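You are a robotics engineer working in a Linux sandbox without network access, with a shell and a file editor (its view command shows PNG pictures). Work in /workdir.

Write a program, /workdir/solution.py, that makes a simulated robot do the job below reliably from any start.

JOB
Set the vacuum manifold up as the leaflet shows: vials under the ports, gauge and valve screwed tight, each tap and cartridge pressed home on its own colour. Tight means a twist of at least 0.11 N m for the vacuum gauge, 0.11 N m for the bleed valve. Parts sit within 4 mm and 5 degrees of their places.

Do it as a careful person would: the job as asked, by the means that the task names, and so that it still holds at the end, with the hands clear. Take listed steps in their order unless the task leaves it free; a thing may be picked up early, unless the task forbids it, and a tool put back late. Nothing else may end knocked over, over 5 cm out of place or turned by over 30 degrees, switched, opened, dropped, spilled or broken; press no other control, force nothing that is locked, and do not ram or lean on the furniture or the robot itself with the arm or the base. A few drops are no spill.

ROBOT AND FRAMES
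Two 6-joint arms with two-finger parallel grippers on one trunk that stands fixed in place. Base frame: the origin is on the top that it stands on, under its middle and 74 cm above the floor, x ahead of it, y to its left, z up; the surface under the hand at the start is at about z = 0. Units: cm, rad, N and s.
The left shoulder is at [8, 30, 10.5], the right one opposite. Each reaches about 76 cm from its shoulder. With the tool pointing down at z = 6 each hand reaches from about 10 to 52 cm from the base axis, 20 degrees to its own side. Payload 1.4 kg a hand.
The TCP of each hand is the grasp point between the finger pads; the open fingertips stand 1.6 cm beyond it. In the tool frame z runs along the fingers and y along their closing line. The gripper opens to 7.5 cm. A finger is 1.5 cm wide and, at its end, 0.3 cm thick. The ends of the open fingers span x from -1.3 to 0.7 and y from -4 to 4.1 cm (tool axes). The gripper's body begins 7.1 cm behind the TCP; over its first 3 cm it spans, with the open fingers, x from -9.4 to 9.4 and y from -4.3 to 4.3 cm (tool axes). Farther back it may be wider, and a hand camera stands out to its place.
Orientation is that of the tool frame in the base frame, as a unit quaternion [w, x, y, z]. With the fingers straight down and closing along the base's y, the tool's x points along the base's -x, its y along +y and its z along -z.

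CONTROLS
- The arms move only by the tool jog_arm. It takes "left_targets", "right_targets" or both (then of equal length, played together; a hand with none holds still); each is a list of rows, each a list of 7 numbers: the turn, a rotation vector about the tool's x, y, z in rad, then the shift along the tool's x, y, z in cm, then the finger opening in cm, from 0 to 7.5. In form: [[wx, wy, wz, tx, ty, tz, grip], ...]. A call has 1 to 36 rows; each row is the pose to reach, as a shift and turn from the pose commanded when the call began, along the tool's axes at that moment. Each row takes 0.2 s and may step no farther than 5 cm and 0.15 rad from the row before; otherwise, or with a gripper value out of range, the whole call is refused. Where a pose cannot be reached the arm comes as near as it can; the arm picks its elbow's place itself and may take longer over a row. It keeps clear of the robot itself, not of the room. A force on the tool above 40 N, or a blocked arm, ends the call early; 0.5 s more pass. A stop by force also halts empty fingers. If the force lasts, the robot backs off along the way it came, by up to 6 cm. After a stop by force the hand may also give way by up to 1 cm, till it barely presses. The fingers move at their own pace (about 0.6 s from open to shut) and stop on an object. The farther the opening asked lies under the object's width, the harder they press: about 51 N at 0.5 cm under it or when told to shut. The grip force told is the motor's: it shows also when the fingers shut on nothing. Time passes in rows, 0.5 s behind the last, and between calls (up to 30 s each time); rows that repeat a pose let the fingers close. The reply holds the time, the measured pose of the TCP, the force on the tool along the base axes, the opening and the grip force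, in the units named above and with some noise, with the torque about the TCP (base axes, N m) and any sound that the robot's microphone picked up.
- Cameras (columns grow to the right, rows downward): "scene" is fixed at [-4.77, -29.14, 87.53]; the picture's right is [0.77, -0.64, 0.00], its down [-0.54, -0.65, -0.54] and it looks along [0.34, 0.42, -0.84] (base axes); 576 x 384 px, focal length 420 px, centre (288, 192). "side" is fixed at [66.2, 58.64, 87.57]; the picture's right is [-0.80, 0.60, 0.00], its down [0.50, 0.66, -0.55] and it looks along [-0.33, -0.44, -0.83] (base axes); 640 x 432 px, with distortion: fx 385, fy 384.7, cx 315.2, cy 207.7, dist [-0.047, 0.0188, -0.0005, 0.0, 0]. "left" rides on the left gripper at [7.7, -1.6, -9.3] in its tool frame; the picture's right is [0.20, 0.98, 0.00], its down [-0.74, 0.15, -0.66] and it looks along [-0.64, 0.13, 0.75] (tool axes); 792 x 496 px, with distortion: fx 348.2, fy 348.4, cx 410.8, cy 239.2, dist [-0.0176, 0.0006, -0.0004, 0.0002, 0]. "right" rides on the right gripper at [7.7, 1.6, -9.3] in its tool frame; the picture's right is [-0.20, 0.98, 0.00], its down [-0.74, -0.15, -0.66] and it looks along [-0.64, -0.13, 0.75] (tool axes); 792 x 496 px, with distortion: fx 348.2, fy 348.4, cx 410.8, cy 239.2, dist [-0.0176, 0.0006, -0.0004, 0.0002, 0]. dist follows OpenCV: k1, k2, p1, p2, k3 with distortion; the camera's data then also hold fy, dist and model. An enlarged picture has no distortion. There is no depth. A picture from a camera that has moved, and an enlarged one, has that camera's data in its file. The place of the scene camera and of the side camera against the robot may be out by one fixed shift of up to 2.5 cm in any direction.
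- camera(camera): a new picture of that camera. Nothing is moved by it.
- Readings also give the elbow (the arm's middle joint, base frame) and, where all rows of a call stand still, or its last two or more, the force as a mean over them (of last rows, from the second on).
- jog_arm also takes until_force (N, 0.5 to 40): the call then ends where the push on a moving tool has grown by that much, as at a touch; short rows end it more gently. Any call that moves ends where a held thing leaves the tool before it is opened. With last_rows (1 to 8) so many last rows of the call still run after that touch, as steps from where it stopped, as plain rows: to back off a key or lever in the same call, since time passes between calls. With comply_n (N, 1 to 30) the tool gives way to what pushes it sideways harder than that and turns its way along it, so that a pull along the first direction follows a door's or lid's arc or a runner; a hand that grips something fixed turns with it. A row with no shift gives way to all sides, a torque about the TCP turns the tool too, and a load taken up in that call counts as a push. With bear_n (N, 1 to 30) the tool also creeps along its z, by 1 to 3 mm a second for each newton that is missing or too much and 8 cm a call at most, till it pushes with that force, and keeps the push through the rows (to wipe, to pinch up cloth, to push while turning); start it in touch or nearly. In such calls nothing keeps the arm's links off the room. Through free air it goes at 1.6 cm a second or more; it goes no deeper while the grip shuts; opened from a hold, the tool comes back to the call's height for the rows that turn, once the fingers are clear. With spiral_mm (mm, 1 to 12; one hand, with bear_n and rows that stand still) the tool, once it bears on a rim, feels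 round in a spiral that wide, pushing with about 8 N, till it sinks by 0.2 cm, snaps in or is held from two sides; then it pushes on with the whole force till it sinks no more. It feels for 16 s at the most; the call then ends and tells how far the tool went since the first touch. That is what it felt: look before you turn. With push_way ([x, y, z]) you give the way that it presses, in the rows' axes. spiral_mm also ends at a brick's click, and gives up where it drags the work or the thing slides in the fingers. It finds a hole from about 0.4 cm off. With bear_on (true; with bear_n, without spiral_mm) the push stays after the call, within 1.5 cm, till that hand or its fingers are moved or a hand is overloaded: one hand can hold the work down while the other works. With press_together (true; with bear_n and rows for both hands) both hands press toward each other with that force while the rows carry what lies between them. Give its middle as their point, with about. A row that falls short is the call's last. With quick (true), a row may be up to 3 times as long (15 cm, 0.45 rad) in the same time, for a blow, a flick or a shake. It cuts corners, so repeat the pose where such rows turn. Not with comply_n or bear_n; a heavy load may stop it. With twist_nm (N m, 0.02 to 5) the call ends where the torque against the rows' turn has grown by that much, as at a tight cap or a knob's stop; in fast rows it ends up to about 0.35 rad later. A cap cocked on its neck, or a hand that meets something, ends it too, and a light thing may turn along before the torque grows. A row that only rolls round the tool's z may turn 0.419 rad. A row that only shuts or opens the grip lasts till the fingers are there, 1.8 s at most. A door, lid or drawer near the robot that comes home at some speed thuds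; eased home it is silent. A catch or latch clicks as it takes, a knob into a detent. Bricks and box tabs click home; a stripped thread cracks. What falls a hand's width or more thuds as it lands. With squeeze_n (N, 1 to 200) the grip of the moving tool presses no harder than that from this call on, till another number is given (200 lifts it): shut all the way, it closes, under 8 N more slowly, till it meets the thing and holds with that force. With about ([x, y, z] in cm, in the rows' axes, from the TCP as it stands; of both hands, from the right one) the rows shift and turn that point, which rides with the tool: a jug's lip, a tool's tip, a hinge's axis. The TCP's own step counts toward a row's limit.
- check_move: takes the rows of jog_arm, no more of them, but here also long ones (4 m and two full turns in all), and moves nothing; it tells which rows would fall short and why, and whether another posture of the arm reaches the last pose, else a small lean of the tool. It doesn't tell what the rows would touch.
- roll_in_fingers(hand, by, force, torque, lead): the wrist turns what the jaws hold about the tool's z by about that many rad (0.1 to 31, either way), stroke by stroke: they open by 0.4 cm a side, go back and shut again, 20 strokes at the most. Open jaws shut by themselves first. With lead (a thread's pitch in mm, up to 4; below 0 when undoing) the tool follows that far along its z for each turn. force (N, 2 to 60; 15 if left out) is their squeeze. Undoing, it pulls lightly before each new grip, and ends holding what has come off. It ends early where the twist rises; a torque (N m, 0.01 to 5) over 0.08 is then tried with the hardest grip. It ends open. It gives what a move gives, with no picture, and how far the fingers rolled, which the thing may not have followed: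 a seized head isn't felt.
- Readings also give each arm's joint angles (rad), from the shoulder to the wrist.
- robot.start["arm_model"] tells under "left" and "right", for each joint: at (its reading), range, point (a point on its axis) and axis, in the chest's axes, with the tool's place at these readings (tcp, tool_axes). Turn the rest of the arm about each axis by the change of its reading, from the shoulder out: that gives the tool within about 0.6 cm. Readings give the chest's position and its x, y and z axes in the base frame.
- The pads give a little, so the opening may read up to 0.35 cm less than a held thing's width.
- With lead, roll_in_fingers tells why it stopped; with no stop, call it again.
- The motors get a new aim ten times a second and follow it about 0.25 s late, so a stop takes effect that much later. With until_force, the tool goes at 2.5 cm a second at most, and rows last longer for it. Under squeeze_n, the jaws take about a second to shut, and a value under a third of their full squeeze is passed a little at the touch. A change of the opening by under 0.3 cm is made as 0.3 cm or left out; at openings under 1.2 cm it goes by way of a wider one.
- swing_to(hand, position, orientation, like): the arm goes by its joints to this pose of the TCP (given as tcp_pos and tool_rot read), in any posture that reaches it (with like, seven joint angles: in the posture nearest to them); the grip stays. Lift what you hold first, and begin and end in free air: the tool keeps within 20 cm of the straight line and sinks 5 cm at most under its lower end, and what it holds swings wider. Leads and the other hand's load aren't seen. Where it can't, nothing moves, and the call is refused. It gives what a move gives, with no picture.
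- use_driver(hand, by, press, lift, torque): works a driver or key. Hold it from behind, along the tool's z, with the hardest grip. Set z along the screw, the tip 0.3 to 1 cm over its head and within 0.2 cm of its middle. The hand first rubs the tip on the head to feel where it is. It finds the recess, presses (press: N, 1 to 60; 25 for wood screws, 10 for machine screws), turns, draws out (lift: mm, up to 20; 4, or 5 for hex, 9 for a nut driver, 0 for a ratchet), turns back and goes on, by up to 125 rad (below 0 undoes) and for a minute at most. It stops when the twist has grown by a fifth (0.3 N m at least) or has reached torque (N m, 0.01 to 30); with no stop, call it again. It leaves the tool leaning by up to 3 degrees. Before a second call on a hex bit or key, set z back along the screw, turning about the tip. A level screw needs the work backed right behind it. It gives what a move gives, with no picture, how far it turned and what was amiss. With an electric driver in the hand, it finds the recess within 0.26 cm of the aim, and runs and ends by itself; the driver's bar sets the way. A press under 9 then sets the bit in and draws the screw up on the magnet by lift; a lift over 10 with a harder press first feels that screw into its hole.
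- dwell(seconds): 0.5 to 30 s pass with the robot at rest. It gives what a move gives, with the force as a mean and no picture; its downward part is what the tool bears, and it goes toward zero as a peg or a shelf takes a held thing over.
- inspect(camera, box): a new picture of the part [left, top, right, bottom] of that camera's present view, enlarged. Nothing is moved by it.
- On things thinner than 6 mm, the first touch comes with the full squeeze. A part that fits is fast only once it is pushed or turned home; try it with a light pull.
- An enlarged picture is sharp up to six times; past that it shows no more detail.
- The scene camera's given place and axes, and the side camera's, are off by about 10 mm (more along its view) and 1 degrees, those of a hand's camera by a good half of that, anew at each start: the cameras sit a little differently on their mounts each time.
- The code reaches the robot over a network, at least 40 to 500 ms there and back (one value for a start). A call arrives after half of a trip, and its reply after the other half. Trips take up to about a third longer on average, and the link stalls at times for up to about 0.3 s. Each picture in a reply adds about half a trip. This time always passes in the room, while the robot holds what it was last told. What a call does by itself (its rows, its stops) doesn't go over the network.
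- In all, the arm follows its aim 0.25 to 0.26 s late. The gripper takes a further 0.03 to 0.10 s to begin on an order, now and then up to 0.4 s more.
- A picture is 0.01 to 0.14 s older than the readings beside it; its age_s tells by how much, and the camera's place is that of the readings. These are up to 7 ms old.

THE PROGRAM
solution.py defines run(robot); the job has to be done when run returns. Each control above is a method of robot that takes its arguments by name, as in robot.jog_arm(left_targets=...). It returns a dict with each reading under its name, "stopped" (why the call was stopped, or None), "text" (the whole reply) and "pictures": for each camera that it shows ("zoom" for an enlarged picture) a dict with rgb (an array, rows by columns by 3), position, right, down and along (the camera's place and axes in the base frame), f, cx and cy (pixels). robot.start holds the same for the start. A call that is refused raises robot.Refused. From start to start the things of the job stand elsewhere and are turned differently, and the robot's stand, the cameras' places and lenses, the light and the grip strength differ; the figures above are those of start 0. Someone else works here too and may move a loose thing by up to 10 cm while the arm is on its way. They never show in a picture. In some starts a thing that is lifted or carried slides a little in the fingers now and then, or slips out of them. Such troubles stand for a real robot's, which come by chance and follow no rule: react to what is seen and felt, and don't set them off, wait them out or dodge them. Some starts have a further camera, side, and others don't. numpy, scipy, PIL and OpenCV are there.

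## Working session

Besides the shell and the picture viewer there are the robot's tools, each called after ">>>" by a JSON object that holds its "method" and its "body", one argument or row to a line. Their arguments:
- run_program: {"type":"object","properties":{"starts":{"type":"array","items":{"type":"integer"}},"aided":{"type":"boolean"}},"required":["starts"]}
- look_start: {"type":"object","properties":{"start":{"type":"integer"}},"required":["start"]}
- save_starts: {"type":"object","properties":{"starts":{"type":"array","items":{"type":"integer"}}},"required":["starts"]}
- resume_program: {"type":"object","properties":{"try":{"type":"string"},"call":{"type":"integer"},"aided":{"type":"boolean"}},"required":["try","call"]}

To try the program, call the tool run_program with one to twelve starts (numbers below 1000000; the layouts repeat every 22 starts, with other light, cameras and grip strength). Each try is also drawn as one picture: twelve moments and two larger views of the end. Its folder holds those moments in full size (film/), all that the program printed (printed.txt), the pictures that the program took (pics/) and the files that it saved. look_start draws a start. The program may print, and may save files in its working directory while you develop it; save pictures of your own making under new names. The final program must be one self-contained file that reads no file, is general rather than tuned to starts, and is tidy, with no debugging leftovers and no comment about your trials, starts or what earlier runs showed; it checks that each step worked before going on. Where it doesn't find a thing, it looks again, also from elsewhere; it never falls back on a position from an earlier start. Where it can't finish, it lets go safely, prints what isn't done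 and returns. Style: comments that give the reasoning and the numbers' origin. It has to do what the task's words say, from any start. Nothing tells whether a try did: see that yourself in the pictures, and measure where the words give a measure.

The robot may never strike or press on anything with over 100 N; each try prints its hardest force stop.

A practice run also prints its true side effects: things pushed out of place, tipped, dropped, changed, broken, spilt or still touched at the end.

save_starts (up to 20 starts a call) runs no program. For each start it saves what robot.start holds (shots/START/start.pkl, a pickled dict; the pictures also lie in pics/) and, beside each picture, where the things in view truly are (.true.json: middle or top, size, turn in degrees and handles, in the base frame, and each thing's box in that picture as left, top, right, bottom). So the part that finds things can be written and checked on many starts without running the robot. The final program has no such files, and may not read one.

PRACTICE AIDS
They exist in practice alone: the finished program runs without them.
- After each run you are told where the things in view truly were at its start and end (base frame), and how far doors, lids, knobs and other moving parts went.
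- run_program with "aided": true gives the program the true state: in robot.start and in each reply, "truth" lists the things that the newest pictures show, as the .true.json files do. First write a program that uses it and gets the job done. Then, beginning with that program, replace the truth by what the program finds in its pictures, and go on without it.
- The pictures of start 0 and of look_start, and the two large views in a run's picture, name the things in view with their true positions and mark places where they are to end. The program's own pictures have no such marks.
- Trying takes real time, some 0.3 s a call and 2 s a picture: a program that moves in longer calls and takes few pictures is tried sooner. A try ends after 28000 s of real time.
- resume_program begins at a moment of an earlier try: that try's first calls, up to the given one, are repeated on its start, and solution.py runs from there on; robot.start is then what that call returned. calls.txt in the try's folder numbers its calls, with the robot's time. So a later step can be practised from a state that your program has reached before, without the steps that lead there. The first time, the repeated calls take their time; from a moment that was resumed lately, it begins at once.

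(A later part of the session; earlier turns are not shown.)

```bash
cd /workdir/src; cat f_arm.py
```

```text
from e_world import *  #dev


# ======================================================================================
# Moving a soft arm with friction to a fraction of a millimetre
# ======================================================================================

# Measured on the arms, joint by joint.
STIFFNESS = np.array([80, 80, 80, 10, 10, 10.0])                        # N m for each rad that a joint lags
PLAY = np.array([0.0039, 0.001, 0.0004, 0.0012, 0.0015, 0.0021])        # rad by which a link trails its motor
# A motor trails its aim (rad) by its friction, by an offset, and by a sag that grows with the lever of the weight.
LAG = np.array([[0.0063, 0, 0], [0.0106, -0.006, 0.017], [0.0135, -0.005, 0.005], [0.013, -0.001, -0.002],
                [0.015, 0, 0], [0.014, 0, 0]])
FLEX = 0.085            # under a load, a link gives way against its motor by this share of the motor's lag
MOST_WIND = np.array([0.2, 0.2, 0.2, 0.5, 0.5, 0.5])                    # rad of lag, beyond which the arm counts as blocked
WEIGHTS = {"cover": 3.4, "rack": 1.5, "gauge": 0.8, "valve": 0.8}       # N, by the sag that they cause
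SCATTER = 0.0035        # rad. Joints stick and slip, so any move ends about this far off, and no smaller one can be made.


class Trouble(Exception):
    """A step did not go as planned. The job looks again and tries anew."""


class NoWay(Trouble):
    """A move that cannot be made. Nothing has moved."""


class Stopped(Trouble):
    """The robot has ended a move early."""


class Sounds:
    """How often a push fit was heard to take, and where the moving hand was each time that one came out."""

    def __init__(self):
        self.snaps, self.pops = 0, []


class Arm:
    """q: the joints' angles less their play. aim: the joints of the pose that was last commanded."""

    def __init__(self, robot, model, sounds):
        self.robot, self.model, self.side, self.sounds = robot, model, model.side, sounds
        self.lag, self.lag_doubt = LAG.copy(), np.tile(np.diag([0.002, 0.006, 0.009]) ** 2, (6, 1, 1))
        self.way = np.zeros(6)
        self.q = self.read = self.aim = joints_of(self.side, robot.start[self.side + "_joint angles"])
        self.grip, self.adrift, self.load = 7.5, True, None
        self.mate = None                    # the other arm
        self.planned = []                   # postures that the other arm is to keep clear of
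        self.parked = np.array([1.25 * (self.side == "left"), -0.45, 1.4, 1.2, 0, 0])
        self.take(robot.start)

    def take(self, reply):
        read = joints_of(self.side, reply[self.side + "_joint angles"])
        pull, friction, moved = self.aim - self.sag(read) - read, self.lag[:, 0], read - self.read
        self.way = np.where((np.abs(pull) > 0.6 * friction) & (np.abs(moved) > 2 * PLAY), np.sign(pull),
                            np.clip(self.way + moved / PLAY, -1, 1))
        strain = pull - np.clip(pull, -friction, friction) + self.bearing(read)
        self.read, self.q = read, read - PLAY * self.way - FLEX * strain
        self.opening = reply[self.side + "_opening"]
        self.force, self.torque = (np.array(reply[self.side + name]) for name in ("_wrist_force", "_torque"))

    def note(self, reply):
        """Take in the reply to a move. A stop sets the commanded pose of both arms to the measured one."""
        for arm in (self, self.mate):
            if reply["stopped"]:
                arm.aim, arm.adrift = joints_of(arm.side, reply[arm.side + "_joint angles"]), True
            arm.take(reply)
        heard = str(reply.get("heard"))
        self.sounds.snaps += heard.count("snap")
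        self.sounds.pops += [self.tool[:3, 3]] * heard.count("pop")

    @property
    def tool(self):
        return self.model.tool(self.q)

    def lag_terms(self, q, way):
        return np.c_[way, np.ones(6), np.r_[0, self.model.weight(q), 0, 0]]

    def wind(self, q, point):
        """By how much each joint has to be wound up for each newton that a point on the tool presses down with."""
        return -jacobian(self.side, q, point)[..., 5, :] / 100 / STIFFNESS

    def strength(self, q, point):
        """How hard that point can press (N)."""
        wind = self.wind(q, point)
        room = np.minimum(np.where(wind > 0, Q_HIGH - q, q - Q_LOW) - 0.02, MOST_WIND)
        return (np.maximum(room, 0.02) / (np.abs(wind) + 1e-6)).min(-1)

    def is_cramped(self, Q):
        """Whether the robot would refuse these postures, as the hand's camera or motor comes near the arm's foot."""
        camera, motor = np.moveaxis(apply(forward(self.side, Q), [[9, -2 * SIDES[self.side], -11], [-4.4, 0, -10]]), -2, 0)
        foot = cone(0, 12, 1e-3, x=6, y=30 * SIDES[self.side])
        return (foot.gap(camera) < 9) | (foot.gap(motor) < 13.6)

    def bearing(self, q):
        """The wind that bears the load's weight."""
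        weight = 0 if self.load is None else WEIGHTS.get(self.load.kind, 0)
        return -weight * self.wind(q, apply(inv(self.load.grip), 2.4 * EZ)) if weight else np.zeros(6)

    def sag(self, q):
        return (self.lag * self.lag_terms(q, np.zeros(6))).sum(1) + self.bearing(q)

    def links(self, F, margins):
        out = []
        for k, radius in zip((1, 2, 3), LINK_RADIUS + np.array(margins)):
            out += [rod(F[k][:3, 3], F[k + 1][:3, 3], radius), cone(-radius, radius, radius).moved(F[k + 1])]
        return out

    def solids(self, q=None):
        """What of the arm hides things from a camera."""
        F = self.model.frames(self.q if q is None else q)
        hand = hand_solids(round(self.opening, 1)) + [box((0, 10.6), span(3.6), (-13, -9.7))]
        return self.links(F, [0, 0, 0]) + [s.moved(F[-1]) for s in hand]

    def berth(self, q):
        """What the other arm keeps out of. The robot itself refuses to bring a wrist within 5 cm of an upper arm."""
        F = self.model.frames(q)
        load = [] if self.load is None else self.load.shape.placed(F[-1] @ inv(self.load.grip))
        hand = box((-11.5, 13), span(8), (-17, TIP + 2)).moved(F[-1])
        return self.links(F, [4, 3, 2.5]) + [cone(-10, 8, 9).moved(F[0]), hand] + load

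    def anchor(self, q=None):
        """Rows count from the commanded pose, which is not told after a stop. A swing sets it anew."""
        q = np.clip(self.read + self.sag(self.read) if q is None else q, Q_LOW + 0.004, Q_HIGH - 0.004)
        M, self.aim, self.adrift = forward(self.side, q), q, False
        try:
            self.note(self.robot.swing_to(hand=self.side, position=M[:3, 3].tolist(), like=reading_of(self.side, q),
                                          orientation=np.roll(Rotation.from_matrix(M[:3, :3]).as_quat(), 1).tolist()))
        except self.robot.Refused:      # the stop has left the command at about the measured pose
            self.aim = self.read

    def jog(self, rows, aim, **options):
        """Send rows that end at the joint angles aim. Where they are cut short, the commanded pose is not known."""
        rows = np.c_[rows, np.full(len(rows), self.grip)].tolist()
        try:
            reply, self.aim = self.robot.jog_arm(**{self.side + "_targets": rows}, **options), aim
        except self.robot.Refused as refusal:
            raise NoWay(f"the robot refused: {refusal}")
        self.note(reply)
        short = re.search(r"short by ([\d.]+) cm and ([\d.]+) rad", reply["text"])
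        self.adrift |= bool(short)
        if reply["stopped"] or short and (float(short[1]) > 0.3 or float(short[2]) > 0.04):
            self.aim = self.read
            raise Stopped(f"the {self.side} arm stopped: {reply['stopped'] or short[0]}")

    def send(self, aims, **options):
        """Command these joint angles, one row each, with more rows between them where a step is too long."""
        aims = np.vstack([self.aim, np.clip(aims, Q_LOW + 0.004, Q_HIGH - 0.004)])
        while True:
            poses = forward(self.side, aims)
            steps = to_twist(inv(poses[:-1]) @ poses[1:])
            long = np.flatnonzero((norm(steps[:, :3], axis=1) > 0.135) | (norm(steps[:, 3:], axis=1) > 4.8))
            if not len(long):
                break
            aims = np.insert(aims, long + 1, (aims[long] + aims[long + 1]) / 2, 0)
        at = 0
        while at < len(aims) - 1:
            rows = to_twist(inv(poses[at]) @ poses[at:at + 37])
            fits = norm(np.diff(rows[:, :3], axis=0), axis=1) < 0.149      # far round, rotation vectors part faster
            rows = rows[1:1 + (len(fits) if fits.all() else fits.argmin())]
            at += len(rows)
            self.jog(rows, aims[at], **options)

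    def follow(self, Q, free=True, **options):
        """Lead the joints through the angles Q, each by as much as it trails. free: nothing will be touched."""
        if self.adrift:
            self.anchor()
        lead = self.lag[:, 0] + PLAY
        start = last = self.q
        way, aims = np.clip((self.aim - self.sag(start) - start) / lead, -1, 1), []
        for q in Q:
            way, last = np.clip(way + 2 * (q - last) / SCATTER, -1, 1), q
            aims.append(q + self.sag(q) + FLEX * self.bearing(q) + lead * way)
        self.send(aims, **options)
        if free and not self.adrift:        # a Kalman filter for each joint learns its lag from where it has come to rest
            travelled = np.abs(np.array(Q) - start).max(0)
            self.lag_doubt[:, 1, 1] += (0.002 + 0.01 * min(travelled.max(), 0.4)) ** 2
            lags = self.aim - self.read - self.bearing(self.read)
            for j, terms in enumerate(self.lag_terms(self.read, way)):
                # A lag that is far off the usual one means that the arm has touched something after all.
                if abs(way[j]) == 1 and travelled[j] > SCATTER and abs(lags[j] - LAG[j] @ terms) < 0.035:
                    shared = self.lag_doubt[j] @ terms
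                    gain = shared / (terms @ shared + SCATTER ** 2)
                    self.lag[j] += gain * (lags[j] - self.lag[j] @ terms)
                    self.lag_doubt[j] -= np.outer(gain, shared)

    def line(self, M, step=0.5):
        """Joint angles along the straight line from the tool's pose to M."""
        move = to_twist(inv(self.tool) @ M)
        count = int(max(norm(move[3:]) / step, norm(move[:3]) / (0.08 * step))) + 1
        Q, room = self.model.solve(self.tool @ from_twist(np.outer(np.arange(1, count + 1) / count, move)))
        if room[-1] < -0.03:
            raise NoWay(f"the {self.side} arm cannot reach there")
        return np.clip(Q, Q_LOW, Q_HIGH)

    def move(self, M, step=0.5, free=True):
        self.follow(self.line(M, step), free)

    def miss(self, M, point):
        """How far a point on the tool is from where it would be at the tool pose M."""
        return apply(self.tool, point) - apply(M, point)

    def settle(self, M, point, within, tries, height=0.3, free=True):
        """Bring a point on the tool to where it is at the tool pose M. height: how much that counts against sideways.
        Each joint that moves brings its scatter in, so only those are moved that do more good than that."""
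        weights = np.array([4, 4, 4, 1, 1, height])
        for _ in range(tries):
            error = np.r_[to_twist(M @ inv(self.tool))[:3], -self.miss(M, point)] * weights
            if norm(error) < within:
                break
            J, steps = jacobian(self.side, self.q, point) * weights[:, None], []
            for used in np.array(list(itertools.product((0, 1), repeat=6)))[1:]:
                step = np.linalg.solve((J * used).T @ (J * used) + np.eye(6), (J * used).T @ error)
                steps.append((norm(error - J @ step) ** 2 + norm(0.7 * SCATTER * J * used) ** 2, step))
            left, step = min(steps, key=lambda s: s[0])
            if left > norm(error) ** 2:
                break
            self.follow([np.clip(self.q + step, Q_LOW, Q_HIGH)] * 2, free)
            self.adrift |= free and norm(self.miss(M, point)) > 0.45      # the command cannot be where it is thought to be
        return self.miss(M, point)

    def push(self, forces, point, q=None):
        """Press straight down with a point of the tool that is in touch, in the posture q, with one force (N) after
        the other. Each joint is wound up by its own share of the torque, so no part of the push goes sideways."""
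        if self.adrift:
            self.anchor()
        q, aims = self.q if q is None else q, [self.aim]
        for force in forces:
            wind = min(force, self.strength(q, point)) * self.wind(q, point)
            aim = q + self.sag(q) + (1 + FLEX) * wind + np.clip(wind / 0.02, -1, 1) * self.lag[:, 0] / 2
            aims += list(np.linspace(aims[-1], aim, 3 + int(np.abs(aim - aims[-1]).max() / 0.06))[1:])
        self.send(aims[1:])

    def set_grip(self, opening, squeeze=None):
        self.grip = float(np.clip(opening, 0, 7.5))
        for _ in range(2):      # a stop halts the fingers too
            if self.adrift:
                self.anchor()
            with contextlib.suppress(Stopped):
                return self.jog(np.zeros((2, 6)), self.aim, **({} if squeeze is None else {"squeeze_n": squeeze}))
```

```bash
cd /workdir/src; cat g_plan.py; sed -n 110,170p e_world.py
```

```text
from f_arm import *  #dev


# ======================================================================================
# Ways through the air
# ======================================================================================

AIR, HEADROOM = 1.5, 9.5        # gap kept on the way; height kept, so that a vial that was moved is still cleared
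RANDOM = np.random.default_rng(0)


def carried(arm):
    if arm.load is None:
        return None
    return np.c_[apply(inv(arm.load.grip), arm.load.balls[:, :3]), arm.load.balls[:, 3]]


def distances(side, Q):
    """Way (cm) of the hand's outer points from each posture to the next."""
    P = apply(forward(side, Q), [[0, 0, 4], [10, 0, -11], [-9, 0, -8]])
    return norm(np.diff(P, axis=0), axis=2).max(1)


def between(side, a, b, step=1.5):
    rough = a + np.outer(np.linspace(0, 1, 9), b - a)
    return a + np.outer(np.linspace(0, 1, int(8 * distances(side, rough).max() / step) + 2), b - a)


def freedom(world, arm, Q, opening):
    gap, low = world.room(arm, Q, opening, AIR, load=carried(arm))
    return np.stack([gap, np.minimum(low, HEADROOM)], 1)


def route(world, arm, start, goal, opening):
    """Postures from start to goal that keep clear. Near its ends a way may be as tight as these are.
    Where the straight way is blocked, two random trees grow from the ends till they meet."""
    ends = freedom(world, arm, np.array([start, goal]), opening)
    at_ends = forward(arm.side, np.array([start, goal]))[:, :3, 3]
    size = np.array([1.5, 1.5, 1.2, 0.8, 0.8, 0.6])         # how much each joint moves the hand

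    def advance(a, b, margin):
        """The way from a to b, and how many of its postures are clear."""
        Q = between(arm.side, a, b)
        tools = forward(arm.side, Q)
        away = norm(tools[:, None, :3, 3] - at_ends, axis=2)
        need = (ends - [0.05, 0.3] + np.maximum(away - 2, 0)[..., None] * [0.08, 0.25] * margin).min(1)
        clear = (freedom(world, arm, Q, opening) >= np.minimum(need, margin * np.array([AIR, HEADROOM])) - 0.01).all(1)
        again, reach = inverse(arm.side, tools)     # the robot is told poses, so each must give its posture back
        clear &= (np.abs(again - Q).max(1) < 0.01) & (reach > -0.03)
        return Q, np.argmin(np.r_[True, clear[1:], False])

    def linked(a, b, margin):
        Q, count = advance(a, b, margin)
        return count == len(Q)

    if linked(start, goal, 1):
        return between(arm.side, start, goal)
    trees = [[[start]], [[goal]]]       # each node is kept as the whole way to it
    for n in range(500):
        margin = 1 if n < 120 else 0.5
        near, far = trees[n % 2], trees[1 - n % 2]
        # Most free ways have the arm raised.
        aim = start + RANDOM.uniform() * (goal - start) + RANDOM.normal([0, -0.4, -0.1, -0.1, 0, 0], 0.25 + n / 600)
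        way = min(near, key=lambda way: norm((way[-1] - aim) * size)) if n % 3 else near[RANDOM.integers(len(near))]
        Q, count = advance(way[-1], np.clip(aim, Q_LOW + 0.05, Q_HIGH - 0.05), margin)
        if count < 3:
            continue
        near.append(way + [Q[min(count, 14) - 1]])
        back = min(far, key=lambda way: norm((way[-1] - near[-1][-1]) * size))
        if linked(near[-1][-1], back[-1], margin):
            stops = (near[-1] + back[::-1])[::1 - 2 * (n % 2)]
            way = [0]
            while way[-1] < len(stops) - 1:         # skip the stops that are not needed
                way.append(next((k for k in range(len(stops) - 1, way[-1] + 1, -1)
                                 if linked(stops[way[-1]], stops[k], margin)), way[-1] + 1))
            return np.vstack([between(arm.side, stops[i], stops[j]) for i, j in zip(way, way[1:])])
    raise NoWay(f"no free way for the {arm.side} arm")


def column(world, arm, M, opening, way=EZ):
    """Postures from the tool pose M straight up (or along way), till the hand is in free air or can go no farther."""
    Q, reach = arm.model.solve(shift(np.outer(np.arange(0, 16, 0.7), way)) @ M)
    gap, low = freedom(world, arm, Q, opening).T
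    worse = (reach < min(0.03, reach[0] - 0.001)) | (gap < min(gap[0] - 0.15, 0.3))
    done = (gap >= AIR) & (low >= HEADROOM)
    return Q[:min(np.argmax(np.r_[worse, True]), np.argmax(np.r_[done, True]) + 1)]


def paced(side, Q, speed):
    """The rows (0.2 s each) that run through Q at speed cm a row, with a soft start and end."""
    way = np.r_[0, np.cumsum(np.maximum(distances(side, Q), 22 * np.abs(np.diff(Q, axis=0)).max(1)))]
    marks = [0.0]
    while marks[-1] < way[-1]:
        marks.append(marks[-1] + min(speed, 0.7 + 0.6 * marks[-1], 0.5 + 0.35 * (way[-1] - marks[-1])))
    return np.stack([np.interp(marks[1:] or [0], way, q) for q in Q.T], 1)


def travel(world, arm, M, opening=None, way=EZ):
    """Rise, cross over and come down (against way) to the tool pose M. An empty hand sets its opening aloft."""
    opening = opening if arm.load is None else None
    widest = max(arm.opening, opening or 0)
    up, down = column(world, arm, arm.tool, arm.opening), column(world, arm, M, opening or arm.opening, way)[::-1]
    across = route(world, arm, up[-1], down[0], widest)
    if opening is not None and abs(opening - arm.grip) > 0.25:
        if len(up) > 1:
            arm.follow(paced(arm.side, up, 3))
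        up, arm.grip = up[-1:], float(opening)
    arm.follow(paced(arm.side, np.vstack([up, across, down]), 3.6))


def glide(world, arm, M, speed=2.0):
    """Go straight to a tool pose near by if that way is no tighter than its ends, else travel there."""
    Q = arm.line(M, 0.7)
    gap, low = freedom(world, arm, np.vstack([arm.q, Q]), arm.grip).T
    if gap.min() < min(gap[0], gap[-1], 0.6) - 0.1 or low.min() < min(low[0], low[-1]) - 0.3 or len(Q) > 30 \
            or np.abs(np.diff(np.vstack([arm.q, Q]), axis=0)).max() > 0.25:
        return travel(world, arm, M)
    arm.follow(paced(arm.side, np.vstack([arm.q, Q]), speed))


# ======================================================================================
# Grips. A grip is the tool's pose in the thing's frame. Round parts take it from any side.
# ======================================================================================

# For each kind: the radius where it is held, heights for grips from the side and from the top, the squeeze (N).
# The deeper grips from the top are there because an upright hand reaches only 15 to 17 cm high.
HOLDS = {"tap": (0.56, [2.8, 3.05, 3.25], [2.9, 1.9], 45), "cartridge": (0.8, [2.8, 3.8, 4.8, 5.8], [], 45),
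         "vial": (0.8, [4.0, 5.5, 6.8], [6.7, 5.9], 18), "valve": (1.32, [2.3, 2.7], [2.1, 1.0], 45),
         "gauge": (2.085, [2.4], [2.1, 1.0], 45), "rack": (None, [], [7.2, 5.9], 50), "cover": (None, [], [4.5], 50),
         "tank": (None, [], [TANK_TOP - 0.9], 50)}
# Where else a part can be taken to get it out of a corner: waists (radius, height), and its length.
MAKESHIFTS = {"tap": ([(0.18, 0.05)], 3.58), "cartridge": ([(0.2, 0.05), (0.8, 1.7), (0.8, 6.4)], None),
              "vial": ([(0.8, 1.2), (0.8, 2.5)], None), "valve": ([(0.75, 0.75)], 3.17), "gauge": ([(0.75, 0.75)], 3.3)}
PAD_END = np.array([[0.74, 1.15], [0.6, TIP], [-0.3, TIP], [-0.54, 1.07], [-1.35, 0.1]])      # x, z


def leaning_grip(slant, flip, height, pad):
    """The tool leans by slant from the part's axis toward its x. pad: the pads' point (x, z) on that axis."""
    sin, cos = np.sin(slant), np.cos(slant)
    return frame([-sin, 0, -cos], flip * np.array([-cos, 0, sin]), [0, 0, height]) @ shift(-pad[0], 0, -pad[1])


class Grips:
    """Some grips, each with its pose, the width between the jaws, its cost and how far it leans from the axis."""

    def __init__(self, rows, is_round):
        self.poses, self.widths, self.costs, self.slants = (np.array(v) for v in zip(*rows))
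        self.turns = turn(EZ, np.arange(24 if is_round else 1) * PI / 12)


def side_grip(slant, flip, height, past):
    """A grip from the side in which the fingers reach past the part's axis by just so much."""
    inward, pad = np.array([flip * np.cos(slant), np.sin(slant)]), np.array([0.1, 0.9])
    return leaning_grip(slant, flip, height, pad + ((PAD_END @ inward).max() - past - pad @ inward) * inward)


def grips_for(kind):
    radius, sides, tops, _ = HOLDS[kind]
    rows = []
    for flip in (1, -1):
        if kind == "tank":      # by the middle of a wall
            rows += [(turn(EZ, k * PI / 2) @ shift(0, TANK_HALF[1 - k % 2] - TANK_WALL / 2, 0) @ leaning_grip(slant, flip, tops[0], (0, 0.3)),
                      TANK_WALL, slant, slant) for k in range(4) for slant in np.radians([0, 15, 30])]
            continue
        if radius is None:
            half, y = (2.02, 1.28) if kind == "rack" else (2.48, 1.8)
            rows += [(flat(0, y, k * PI / 2) @ leaning_grip(slant, flip, h, (0, 0.3)),
                      2 * half + 0.25 if k % 2 else 1.1, slant + 1.5 * (k % 2), slant)
                     for k in range(4) for slant in np.radians([0, 10, 20, 30, 40]) for h in tops]
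            # Flat grips, high on the handle, reach a plate that someone has pushed far off.
            rows += [(flat(0, y, k * PI / 2) @ leaning_grip(slant, flip, tops[0] + 0.6, (0, 0.6)),
                      2 * half + 0.25 if k % 2 else 1.1, 3 + slant, slant) for k in range(4) for slant in np.radians([48, 56, 64, 72])]
            continue
        for slant in np.radians([0, 10, 20, 30]):
            # A deep grip that leans meets the axis farther up the pads, at the part's top.
            rows += [(leaning_grip(slant, flip, tops[0], (0.1 - 0.35 * depth, 0.65 - depth)), 2 * radius, 0.2 * depth, slant)
                     for depth in tops[0] - np.array(tops)] if tops else []
        deepest = min(radius - 0.17, 1.0)       # the bench under a lying part stops the fingers
        for slant in np.radians([42, 48, 55, 61, 68, 78, 90, 105, 120, 135]):
            end_on = kind == "tap" and slant < 1        # the hand's camera then looks along it, and tells little
            rows += [(side_grip(slant, flip, h, past), 2 * radius, 0.5 / past - 0.3 + 0.6 * end_on, slant)
                     for past in (deepest, deepest - 0.15 * (1 + (radius > 1))) for h in sides]
        waists, length = MAKESHIFTS[kind]
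        rows += [(side_grip(slant, flip, h, past), 2 * r, 1.2 + 0.5 / past, slant)
                 for r, h in waists for slant in np.radians([60, 75, 90, 105, 120]) for past in (deepest, 0.3)]
        if length:      # from end to end
            rows += [(shift(0, 0, length / 2) @ turn(EX, PI / 2) @ side_grip(PI / 2, flip, 0, deepest), length, 2, PI / 2)]
        if kind in BOSSES:      # for one that stands on its head
            rows += [(leaning_grip(slant, flip, 2.2, (0.1, 0.75)), 2 * radius, 2, slant) for slant in np.radians([128, 135, 142])]
    return Grips(rows, radius is not None)


GRIPS = {kind: grips_for(kind) for kind in HOLDS}


def present_grip(thing):
    """The grip that a thing is held in, turned about its axis so that it compares with those of GRIPS."""
    M, is_round = thing.grip, HOLDS[thing.kind][0] is not None
    M = turn(EZ, np.arctan2(M[0, 1], M[1, 1]) * is_round) @ M
    return Grips([(M, thing.width, 0, angle_between(M[:3, 2], -EZ))], is_round)


def bear_on_waist(thing, grips, width):
    """In which of these grips the shut jaws bear on nothing else, such as a flange or a lever."""
    balls = hand_balls("left", round(width, 1))
    return room_between(thing.shape.solids, apply(grips, balls[:, :3]), balls[:, 3], 0.1) > -0.1


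class Options:
    """For each grip of a thing at M: the cost of its best side, the tool's pose and the opening for it, and the grip.

    The arm must reach there and lift higher. A hand that takes the thing has the thing in its way too.
    askew: let the open hand stand turned and shifted against a light part, which the jaws square up as they shut.
    """

    def __init__(self, world, arm, thing, M, taking, lift, wanted=True, extra=None, askew=False):
        held = thing.holder is arm and not taking
        grips = present_grip(thing) if held else GRIPS[thing.kind]
        count = len(grips.poses)
        self.cost, self.opening = np.full(count, np.inf), np.zeros(count)
        self.tool, self.grip = np.zeros((2, count, 4, 4))
        style, side = (k.ravel() for k in np.meshgrid(np.flatnonzero(np.ones(count) * wanted), np.arange(len(grips.turns))))
        level = np.arctan2(M[2, 1], M[2, 0]) if len(grips.turns) > 1 else 0     # a lying part's side that is up
        local = turn(EZ, level) @ grips.turns[side] @ grips.poses[style]
        tools = M @ local
        lean = np.abs(tools[:, 2, 1])       # of the closing line: jaws that lean press a lying part aside
        keep = np.flatnonzero((tools[:, 2, 2] < (-0.6 if askew else 0.05)) & (lean < 0.45))
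        draw = np.random.default_rng(0)     # the same tries each time, so that what was planned is found again
        keep = draw.choice(keep, 2500) if askew and len(keep) else keep
        style, local, tools, cost = style[keep], local[keep], tools[keep], 4 * lean[keep]
        if askew:
            yaw, aside, roll = draw.uniform(-0.55, 0.55, (3, len(keep)))
            about, roll = shift(tools[:, :3, 3]), 0.5 * roll * np.abs(local[:, 2, 1])       # a roll is for grips on the ends
            tools = shift(aside[:, None] * tools[:, :3, 1] * [1, 1, 0]) @ about @ turn(EZ, yaw) @ inv(about) @ tools @ turn(EX, roll)
            cost += 1 + 3 * np.abs(yaw) + 2 * np.abs(aside) + 4 * np.abs(roll)
        keep = inverse(arm.side, tools)[1] > -0.1
        style, local, tools, cost = style[keep], local[keep], tools[keep], cost[keep]
        if not len(style):
            return
        Q, reach = arm.model.solve(tools, 2)
        reach = np.minimum(reach, arm.model.solve(shift(0, 0, lift) @ tools, 1)[1] + 0.03)
        # A grip that is only planned had better leave some margin, as the real one will be a little off it.
        cost += np.where(reach > 0.03, 0.12 / np.clip(reach, 0.04, 0.4) + 5 * (reach < 0.07) * (not held), np.inf)
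        cost += 12 * np.maximum(-SIDES[arm.side] * Q[:, 0] - 1.45, 0)      # swung in farther, the arm is caught behind the trunk
        cost += 0 if extra is None else extra(tools, Q)
        for hand, tried in thing.failed:        # what has gone wrong once is not tried in just the same way
            cost += 2 * (hand == arm.side) * (norm(to_twist(inv(tried) @ tools) * [8, 8, 8, 1, 1, 1], axis=1) < 2.5)
        width, gap, opening = grips.widths[style], np.full(len(style), -1.0), np.zeros(len(style))
        own = thing.shape.placed(M) if taking else []
        for w in np.unique(width):
            k = np.flatnonzero(np.isfinite(cost) & (width == w))
            balls = hand_balls(arm.side, round(w, 1))
            k = k[(apply(tools[k], balls[:, :3])[..., 2] - balls[:, 3]).min(1) > 0.05]
            if taking and len(k):
                k = k[bear_on_waist(thing, local[k], w)]
            for spare in (0.25, 0.4, 0.6, 0.9, 1.4)[:4 + askew] if taking else (0.45,):
                if not len(k):
                    break
                outer, low = world.room(arm, Q[k], w + 2 * spare, 0.8, [thing, *world.arms.values()])
                balls = hand_balls(arm.side, round(w + 2 * spare, 1))
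                inner = room_between(own, apply(tools[k], balls[:, :3]), balls[:, 3], 0.8)
                now = np.minimum(inner, outer)
                better = (now > gap[k]) & (low > 0.06)
                gap[k[better]], opening[k[better]] = now[better], w + 2 * spare
                k = k[(outer > inner) & (low > 0.06)]       # these may gain by a wider opening
        # If nothing else is left, a finger may graze something: the arm is soft, and a light part gives way.
        cost += np.where(gap > (-0.05 if held else -0.12 if askew else 0.06),
                         0.4 / (np.maximum(gap, 0) + 0.04) - 60 * np.minimum(gap, 0), np.inf)
        for k in np.argsort(-cost):
            n = style[k]
            self.cost[n], self.tool[n], self.opening[n], self.grip[n] = cost[k], tools[k], opening[k], local[k]
            near = near[(low[0, near] < b[0]) & (high[0, near] > a[0]) & (high[2, near] > a[2])]
            if len(near):
                least[near] = np.minimum(least[near], s.gap(points[near]) - reach[near])
    return least.reshape(P.shape[:2]).min(1)


LINK_RADIUS = 4.6
# Round the upper arm, the forearm and the wrist. The forearm is felt to lean on things that are 7 cm from its axis.
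LINK_BALLS = np.r_[np.full(4, 5.5), np.full(6, 7.2), 5.4]


def furniture():
    """The arms' feet and plates, and the scene camera's stand, as the side camera shows them."""
    out = [cone(0, 7, 6.5), cone(7, 90, 5.5), rod(np.array([0, 0, 5.0]), np.array([-6, -6, 60]), 5)]
    for s in SIDES.values():
        out += [box((1, 10.8), span(10.5, 30 * s), (0, 1)), cone(0, 14, 5.2, x=6, y=30 * s)]
    return out


class World:
    def __init__(self):
        self.things, self.arms, self.fixed = {}, {}, furniture()

    def add(self, thing):
        self.things[thing.name] = thing
        return thing

    def solids(self, but=()):
        return [s for t in self.things.values() if t not in but and t.holder is None for s in t.solids]

    def opaque(self, but=()):
        return [s for t in self.things.values() if t not in but and t.holder is None
                and t.kind not in ("tank", "vial", "unseen") for s in t.solids]

    def screens(self, picture, but=()):
        """All that can hide a thing in this picture."""
        return picture.robot + self.opaque(but)

    def room(self, arm, Q, opening, cap=1.0, but=(), load=None):
        """The least gap round the arm in each of the postures Q, and the height of the hand's lowest point.
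        but: things that do not count; an arm among them counts as parked. load: balls that it carries (tool frame)."""
        F = arm.model.frames(Q)
        balls = hand_balls(arm.side, round(float(opening), 1))
        balls = balls if load is None else np.vstack([balls, load])
        P = apply(F[-1], balls[:, :3])
        shoulder, elbow, wrist, hand = (F[k][:, None, :3, 3] for k in (1, 2, 3, 4))
        t = np.linspace(0, 1, 7)[:, None]
        links = np.concatenate([shoulder + t[3:] * (elbow - shoulder), elbow + t[1:] * (wrist - elbow), hand], 1)
        others = [s for other in self.arms.values() if other is not arm
                  for q in ([other.parked] if other in but else [other.q, *other.planned]) for s in other.berth(q)]
        solids = self.fixed + others + self.solids(but)
        gap = room_between(solids, np.concatenate([P, links], 1), np.r_[balls[:, 3], LINK_BALLS], cap)
        # The hand, and above all its camera, can also meet its own arm.
        big = (balls[:, 3] > 1) & (balls[:, 3] < 3)
        for a, b, size in ((shoulder, elbow, LINK_RADIUS), (elbow, wrist, LINK_RADIUS - 1)):
            along = np.clip(((P[:, big] - a) * (b - a)).sum(2) / ((b - a) ** 2).sum(2), 0, 1)
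            own = norm(P[:, big] - a - along[..., None] * (b - a), axis=2) - balls[big, 3] - size
            gap = np.minimum(gap, np.where(own.min(1) < 0, own.min(1), cap))
        return gap, (P[..., 2] - balls[:, 3] - 0.2 * (balls[:, 3] > 1)).min(1)
```

```bash
cd /workdir/dev; sed -n 120,215p ../src/i_find.py; grep -n "TROUBLE\|big \|SET" ../runs/017_start75/log.txt | cut -c1-200 | head -40
```

```text
    """The rack or the cover, by the edges of its top. foot: the height that it stands at."""
    edges = top_edges(plate)
    found = edge_guesses(views, [shift(*low[:2], foot + edges[0, 2])], high - low, edges, 0.35, np.radians(np.arange(0, 360, 3)))
    return both_ways(M for _, M in found)


def fallen_guesses(plate, views, middle):
    """A plate that has fallen may lean on anything, so its edges are sought in planes of every slope up to 45 degrees.
    Their steps leave no edge more than 1 cm out of a plane, which the views' different sides can bear."""
    views, found = best_views(views, middle, 5), []
    for ring in range(4):
        for heading in np.linspace(0, 2 * PI, 6 * ring, endpoint=False) if ring else [0]:
            slope = turn(rot(heading * EZ) @ EX, 0.24 * ring)
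            planes = [shift(middle) @ slope @ shift(-22, -22, up) for up in np.arange(-7 - 2 * ring, 8 + 2 * ring, 2)]
            found += edge_guesses(views, planes, [44, 44], top_edges(plate), 0.5, np.radians(np.arange(0, 360, 4)))
    found = [(merit, M) for merit, M in found if -1.5 < foot_height(plate, M) < TANK_TOP + 1]
    return both_ways(M for _, M in sorted(found, key=lambda f: -f[0])[:8])


def tank_guesses(views, low, high):
    """Its walls are greener than the air round them."""
    P = lattice([*low[:2], 2.5], [*high[:2], 8], 0.5)[:, :, ::3]
    field = fused(views, P, lambda picture, uv: np.clip(picture.at(uv)[..., 3:], -10, 25)).mean(2)[..., 0]
    rings = [rectangle(*(span(half + out) for half in TANK_HALF), 0, 44, 22)[:, :2] for out in (-0.4, 1.2)]
    signs = np.repeat([1, -1], len(rings[0]))
    found = matches(field[None], 0.5, np.vstack(rings), lambda yaw: signs, 2, np.radians(np.arange(0, 180, 3)))
    return both_ways(shift(*low[:2], 0) @ M for _, _, M in found)


def fit_big(thing, guesses, views, world, level=True):
    """The best fit of a thing from several guesses. Which way round it stands shows only once the fit is close."""
    def screens(picture):
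        return world.screens(picture, [thing])

    def fitted(M):
        pictures = [v.picture for v in best_views(views, M[:3, 3] + 4 * EZ, 10)]
        prior = spread([0.05, 0.05, 3], [1, 1, 0.02]) if level else spread([8, 6, 3], 1)
        result = fit(thing.shape, M, pictures, prior, narrowing(2 if thing.kind == "leaflet" else 1, 0.15), screens)
        if thing.kind == "tank":
            result.score = (result.score + fit(tank_shape(False), result.pose, pictures, spread(0.01, 0.01), [0.15], screens).score) / 2
        result.score -= 20 / max(result.seen, 20)
        return result

    best = max(map(fitted, guesses), key=lambda r: r.score, default=Fit(None, None, 0, 0))
    # A glass wall has several edges side by side, and a fit may have caught on the wrong one.
    steps = [[0, 0, 0]] + [way * 0.7 for way in (EX, EY, -EX, -EY) if thing.kind == "tank"]
    again = both_ways(best.pose @ shift(step) for step in steps) if best.pose is not None and thing.kind != "leaflet" else []
    return max([best, *map(fitted, again)], key=lambda r: r.score)


# ------------------------------------------------------------------------------- parts

class Kind:
    """paint: what gives it away (None: its colour), from low to high along its axis.
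    rests: for each way to rest on the bench, the slope of its axis and the height of the paint's middle."""

    def __init__(self, paint, low, high, *rests):
        self.paint, self.low, self.high, self.rests = paint, low, high, np.array(rests)
        self.middle = (low + high) / 2
        self.poses = [shift(0, 0, height) @ turn(EY, PI / 2 - slope) @ shift(0, 0, -self.middle) for slope, height in rests]


KINDS = {"tap": Kind(None, 0.78, 3.58, (0, 0.59)), "cartridge": Kind(None, 3.79, 7.4, (0.04, 0.98)),
         "valve": Kind("brass", 0.6, 3.17, (0, 1.3), (-PI / 2, 1.285), (PI / 2, 1.885)),
         "gauge": Kind("dark", 1.5, 3.3, (0, 2.085), (0.78, 1.99), (PI / 2, 2.4), (-PI / 2, 0.9)),
         "vial": Kind("glass", 0, 7.5, (PI / 2, 3.75), (0, 0.8))}
SURE = 0.56     # a true fit finds 50 to 80 % of the edges, and one of a wrong part seldom over 45 %


def middle_of(thing, M=None):
    return apply(thing.pose if M is None else M, EZ * (KINDS[thing.kind].middle if thing.kind in KINDS else 4))


def probes(thing):
    """Points in a part's paint and points just outside, round the paint's middle, with their weights."""
    kind = KINDS[thing.kind]
    solids = [s for s in thing.shape.solids if s.is_round and kind.low < s.centre[2] < kind.high]
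    P = lattice([-3, -3, kind.low - 1], [3, 3, kind.high + 1], 0.25).reshape(-1, 3)
    gap = np.min([s.gap(P) for s in solids], 0)
    P = [RANDOM.choice(P[keep], n) for keep, n in ((gap < -0.15, 30), ((gap > 0.4) & (gap < 0.7), 60))]
    return np.vstack(P) - EZ * kind.middle, np.r_[np.full(30, 1 / 30), np.full(60, -1 / 60)]


def paint_on(thing, M, views):
    """How much of its own paint these views show where a part at M would have it: 0.5 to 0.9 if it is there."""
    kind = KINDS[thing.kind]
    P = apply(M, np.vstack([circle(0, 0, z, 0.3, 4)[:, :3] for z in np.linspace(kind.low + 0.5, kind.high - 0.5, 7)]))
    return fused(views, P[None], paint_at)[..., PAINTS.index(thing.colour or kind.paint)].mean()


def best_lay(thing, cloud, corner, seed, rest=None):
    """The pose of a part's middle that lays its paint best over a cloud of that paint (cells of 0.3 cm), and how well.
    Random tries are drawn ever closer round the best ones."""
    points, weights = probes(thing)
    kind, n = KINDS[thing.kind], 900 if rest is None else 300
    free = np.array([1, 1, rest is None, 1, rest is None])       # x, y, z, heading, slope
1:[62 t143 c5 p28] big leaflet 0.69 321 (array([58.47, 14.92]), -2)
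2:[62 t143 c7 p28] big tank 0.73 848 (array([31.45, 14.1 ]), -90)
3:[62 t143 c8 p28] big rack 0.51 1041 (array([52.38, 52.99]), -64)
4:[68 t168 c10 p30] big rack 0.53 1486 (array([52.48, 53.03]), -64)
27:[98 t245 c33 p40] SET rack
43:[131 t300 c35 p47] SET vial 3
58:[157 t340 c36 p56] TROUBLE the manifold is not where it was seen
59:[166 t361 c37 p60] big rack 0.27 629 (array([31.82, 13.88]), -92)
60:[174 t379 c38 p64] big rack 0.22 1267 (array([31.94, 13.82]), -93)
61:[182 t399 c38 p68] TROUBLE the manifold was not found
77:[208 t451 c40 p76] TROUBLE the manifold is not where it was seen
78:[219 t482 c41 p80] big rack 0.2 735 (array([31.53, 13.81]), -91)
79:[227 t495 c44 p84] big rack 0.19 1179 (array([31.53, 13.81]), -90)
80:[235 t517 c45 p88] TROUBLE the manifold was not found
90:[253 t546 c48 p93] SET vial 1
108:[280 t602 c55 p102] SET vial 4
124:[309 t658 c60 p109] SET vial 5
148:[358 t916 c457 p119] SET vial 2
164:[382 t991 c458 p127] SET cover
203:[482 t1171 c461 p149] SET gauge
248:[601 t1372 c466 p175] SET valve
277:[646 t1436 c469 p189] SET purple tap
297:[671 t1475 c471 p197] SET red tap
339:[748 t1582 c476 p220] TROUBLE the blue tap does not go in
353:[764 t1602 c477 p226] SET blue tap
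381:[807 t1691 c480 p237] SET green tap
409:[853 t1776 c483 p248] SET yellow tap
428:[884 t1830 c486 p256] SET red cartridge
447:[911 t1877 c488 p264] SET green cartridge
466:[935 t1917 c490 p272] SET blue cartridge
493:[974 t1990 c493 p283] SET purple cartridge
520:[1017 t2077 c496 p294] SET yellow cartridge
```

```bash
cd /workdir/dev; sed -n 16,90p ../runs/017_start75/log.txt | cut -c1-220; cat tv.py; ls ../runs/017_start75/pics | sed -n 50,72p | tr '\n' ' '
```

```text
[84 t227 c32 p35]    in hand 0.74 184 [-0.1  -0.    0.    0.    0.    0.02] opening 4.37
[86 t227 c33 p37]    measure part [0.77 0.58] tank [0.   0.77] grip [ 0.  -0.   0.1 -0.  -0.   0. ] base [-0.2   0.1  -0.4  -0.01  0.07  0.01] cam [-0.   -0.    0.    0.06 -0.04  0.01] 
        offset [ 0.11 -0.31 10.08] tilt [0.4 0.6] yaw 0.7
[89 t234 c33 p38]    in hand 0.77 186 [ 0.    0.   -0.   -0.01  0.01  0.01] opening 4.37
[89 t234 c33 p38]    dip [-10.3  -4.8] reach 0.47 corners [-1.25 -1.17 -1.1  -1.02] at [-0.01 -0.21] 0.0 force [-5.4  2.2 -7.1]
[90 t236 c33 p38]    sink 5.66 [-0.05 -0.    5.75] force [ 0.7 -0.7  0.8]
[91 t238 c33 p38]    sink 3.25 [-0.06  0.07  3.43] force [1.1 0.5 1.1]
[92 t239 c33 p38]    sink 0.93 [0.01 0.05 1.12] force [-0.2  0.7  1.1]
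[93 t240 c33 p38]    sink 0 [-0.02  0.03 -0.09] force [ 0.6 -0.7  1.7]
[98 t245 c33 p40]    measure part [0.63 0.81] tank [0.86 0.8 ] grip [ 0.3   0.1  -0.1   0.04  0.06 -0.19] base [ 0.1  -0.   -0.   -0.2   0.17 -0.06] cam [ 0.    0.    0.    0.09 -0.05  0.08] 
        offset [ 0.24 -0.11 -0.13] tilt [ 0.1 -0.2] yaw -0.1
[98 t245 c33 p40] SET rack
[98 t245 c33 p40] PLAN vial 3 3.2
[100 t253 c34 p41] take vial 3 right slant 42 width 1.6 open 3.4 askew 0 score 0.82 160 moved [-0.22 -0.04 -0.01] at [ 33.61 -32.52   3.85]
[100 t253 c34 p41]    paint None
[106 t260 c34 p41]    close on [ 0.14 -0.04  0.03] [ 0.25 -0.09  0.08] spare 0.9
[107 t262 c34 p41]    opening 1.52 want 1.6
[109 t264 c34 p42]    in hand 0.9 125 [-0.7   1.1   0.8   0.07 -0.03 -0.11] opening 1.52
[112 t283 c34 p42]    post left  168 7 worth 0.36 far 32 up 0.35
[113 t283 c34 p43]    in hand 0.85 124 [ 0.2  -0.3  -0.1   0.03 -0.   -0.03] opening 1.52
[116 t285 c34 p45]    measure part [0.85 0.75] rack [0.65 0.73] grip [ 0.   -0.1  -0.    0.06 -0.01 -0.03] base [ 0.1  -0.   -0.    0.01  0.12  0.03] cam [ 0.2  -0.4   0.   -0.06 -0.18  0.11] 
        offset [-0.01 -0.23  4.75] tilt [-1.   1.2] yaw -155.4
[122 t292 c34 p45]    peck 0 start [ 0.    0.   -0.15] left [ 0.05 -0.03  2.51] force [5.8 7.6 1.6]
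[123 t293 c34 p45]    sink 1.3 [ 0.08 -0.21  1.06] force [5.6 6.8 2. ]
[126 t296 c34 p45]    down [ 0.06 -0.1   0.49] force [0.8 3.1 3.1]
[131 t300 c35 p47]    measure part [0.83 0.49] rack [0.58 0.54] grip [ 1.1   2.3   0.    0.01 -0.01  0.06] base [ 0.4   0.3   0.4  -0.11 -0.09  0.06] cam [-0.1  -0.5  -0.1   0.01 -0.12  0.05] 
        offset [0.1  0.09 0.  ] tilt [-2.8  0.5] yaw -155.8
[131 t300 c35 p47] SET vial 3
[131 t300 c35 p47] PLAN vial 1 4.5
[134 t306 c35 p48] take vial 1 right slant 48 width 1.6 open 3.4 askew 0 score 0.77 149 moved [-0.05  0.01  0.03] at [ 58.21 -20.32   3.92]
[134 t306 c35 p48]    paint None
[141 t314 c35 p48]    close on [0.18 0.19 0.3 ] [ 0.03 -0.04  0.06] spare 0.9
[142 t316 c35 p48]    opening 1.52 want 1.6
[144 t318 c35 p49]    in hand 0.78 125 [-0.5  -0.5   0.6  -0.08  0.    0.06] opening 1.52
[147 t335 c35 p49]    post left  121 8 worth 0.56 far 31 up 0.33
[148 t335 c35 p50]    in hand 0.82 127 [ 0.2  -2.5   0.    0.05 -0.02 -0.06] opening 1.52
[151 t337 c35 p52]    measure part [0.76 0.73] rack [0.79 0.66] grip [-1.9  -2.5   0.1   0.23 -0.2  -0.05] base [-0.3  -0.   -0.2   0.13  0.05  0.11] cam [-0.3  -0.4  -0.   -0.14 -0.1  -0.01] 
        offset [0.52 0.14 4.36] tilt [-4.2 -0.7] yaw 51.3
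[154 t339 c36 p54]    measure part [0.82 0.79] rack [0.67 0.73] grip [ 1.2   1.4   0.1  -0.19  0.15  0.03] base [-0.2   0.1  -0.2   0.01 -0.01 -0.07] cam [-0.   -0.2   0.1  -0.07 -0.06  0.14] 
        offset [ 0.24 -0.04  3.65] tilt [-0.8  1.2] yaw 51.3
[157 t340 c36 p56]    measure part [0.87 0.66] rack [0 0] grip [ 3.4   4.9  -0.1  -0.45  0.35  0.14] base [0. 0. 0. 0. 0. 0.] cam [-0.2  -0.   -0.    0.06 -0.13 -0.12] 
        offset [-0.35 -0.01  4.82] tilt [5.1 2.1] yaw 51.2
[157 t340 c36 p56] TROUBLE the manifold is not where it was seen
[166 t361 c37 p60] big rack 0.27 629 (array([31.82, 13.88]), -92)
[174 t379 c38 p64] big rack 0.22 1267 (array([31.94, 13.82]), -93)
[182 t399 c38 p68] TROUBLE the manifold was not found
[182 t399 c39 p68] stage vial 1 17 cost 3.5 [ 24.62 -10.12   3.75] slope 1.0
[185 t409 c39 p69]    in hand 0.67 109 [-1.   -1.1   0.8  -0.68 -0.12 -0.04] opening 1.44
[188 t414 c39 p69] PLAN vial 1 1.7
[191 t425 c39 p70] take vial 1 left slant 20 width 1.6 open 3.4 askew 0 score 0.74 158 moved [1.28 1.35 0.04] at [ 24.62 -10.12   3.75]
[191 t425 c39 p70]    paint None
[196 t432 c39 p70]    close on [-0.07  0.18 -0.42] [-0.02  0.08 -0.19] spare 0.9
[197 t435 c39 p70]    opening 1.48 want 1.6
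[199 t436 c39 p71]    in hand 0.62 119 [ 0.3   0.3  -0.1  -0.08  0.02 -0.09] opening 1.48
[201 t447 c40 p71]    post right  462 104 worth 1.05 far 34 up 0.21
[202 t447 c40 p72]    in hand 0.82 119 [ 0.1  -0.1  -0.1  -0.02  0.02  0.02] opening 1.48
[205 t449 c40 p74]    measure part [0.78 0.76] rack [0 0] grip [-1.1   0.1  -0.   -0.01 -0.03  0.55] base [0. 0. 0. 0. 0. 0.] cam [-0.    0.   -0.    0.08 -0.01  0.32] 
        offset [-0.03  0.07  6.18] tilt [-0.1 -1.2] yaw -170.7
[205 t449 c40 p74]    post right stays 464 101 worth 1.58 far 34 up 0.21
[208 t451 c40 p76]    measure part [0.79 0.8 ] rack [0 0] grip [ 0.   -0.1  -0.    0.    0.    0.76] base [0. 0. 0. 0. 0. 0.] cam [ 0.    0.   -0.    0.08  0.03  0.33] 
        offset [ 0.06 -0.01  6.21] tilt [ 0.2 -0.1] yaw -171.6
[208 t451 c40 p76] TROUBLE the manifold is not where it was seen
[219 t482 c41 p80] big rack 0.2 735 (array([31.53, 13.81]), -91)
[227 t495 c44 p84] big rack 0.19 1179 (array([31.53, 13.81]), -90)
[235 t517 c45 p88] TROUBLE the manifold was not found
[237 t530 c45 p88]    post right  455 116 worth 1.08 far 33 up 0.22
[238 t530 c46 p89]    in hand 0.63 98 [-0.2   1.2   0.1   0.01  0.    0.04] opening 1.48
[241 t532 c46 p91]    measure part [0.76 0.77] rack [0.67 0.71] grip [-1.3  -0.    0.    0.   -0.23  0.15] base [ 0.    0.    0.2  -0.27  0.1   0.01] cam [ 0.   -0.2   0.    0.04 -0.17 -0.13] 
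        offset [ 0.13 -0.09  5.82] tilt [ 0.4 -1.1] yaw -171.6
[246 t539 c46 p91]    peck 0 start [ 0.04 -0.01 -0.15] left [ 0.09 -0.06  2.92] force [ 3.7 -1.7  2.9]
[247 t540 c46 p91]    sink 1.3 [-0.02 -0.08  1.37] force [1.3 1.8 4.1]
[248 t542 c46 p91]    down [0.04 0.2  1.43] force [ 1.  -0.8 12.6]
[253 t546 c48 p93]    measure part [0.73 0.74] rack [0.6  0.74] grip [ 0.2   1.   -0.   -0.15  0.25 -0.75] base [ 0.1   0.1  -0.5  -0.01 -0.13 -0.12] cam [-0.1  -0.2   0.2   0.01 -0.06 -0.01] 
        offset [ 0.19 -0.09 -0.64] tilt [-1.2  0.1] yaw -171.1
[253 t546 c48 p93] SET vial 1
# tv.py RUN first last [cols] : sheet of the traced fits of calls first..last
from sv import *
import c_shapes as C
def shape(name):
    w=name.split(); 
    if w[0] in COLOURS: return getattr(C,w[1]+'_shape')(COLOURS[w[0]])
    return getattr(C,w[0]+'_shape')()
def traces(run):
    with open(f'/workdir/runs/{run}/trace.pkl','rb') as f:
        while True:
            try: yield pickle.load(f)
            except EOFError: return
def pic(d): p=Picture.__new__(Picture); p.__dict__.update(d); return p
if __name__=='__main__':
    run=sys.argv[1]; want=[]
    for a in sys.argv[2].split(','): want+=range(int(a.split('-')[0]),int(a.split('-')[-1])+1)
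    cols=int(sys.argv[3]) if len(sys.argv)>3 else 2; k=1.5/cols if cols>1 else 1; G={}
    for call,tag,d,items in traces(run):
        if call in want: G.setdefault(call,[pic(d),[],[]]); G[call][1]+=items; G[call][2].append(tag)
    ims=[]
    for call,(p,items,tags) in G.items():
        im=cv2.resize(p.rgb[...,::-1],None,fx=k,fy=k,interpolation=cv2.INTER_AREA)
        for name,M in items if len(sys.argv)<5 else ():
            o=Outline(p,shape(name),M)
            if len(o.uv):
                off,ok=o.match(max(2,.1*o.scale))
                for u,g,f in zip(o.uv,ok,off): cv2.circle(im,tuple((u*k*16).round().astype(int).tolist()),14,(0,255,0) if g and abs(f)<max(1,.05*o.scale) else (255,0,255),-1,cv2.LINE_AA,4)
        ims.append(label(cv2.resize(im,(int(792*k),int(496*k))),f'{call} {p.side} '+'; '.join(tags)))
    os.system('rm -f /workdir/v/a.png'); sheet(ims,cols)
063_left.png 065_left.json 065_left.png 068_left.json 068_left.png 070_left.json 070_left.png 072_left.json 072_left.png 074_left.json 074_left.png 077_left.json 077_left.png 079_left.json 079_left.png 083_left.json 083_left.png 087_left.json 087_left.png 090_left.json 090_left.png 092_left.json 092_left.png 
```

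```bash
cd /workdir/dev; python tv.py 017_start75 154,157,205,241 2
```

```text
(no output)
```

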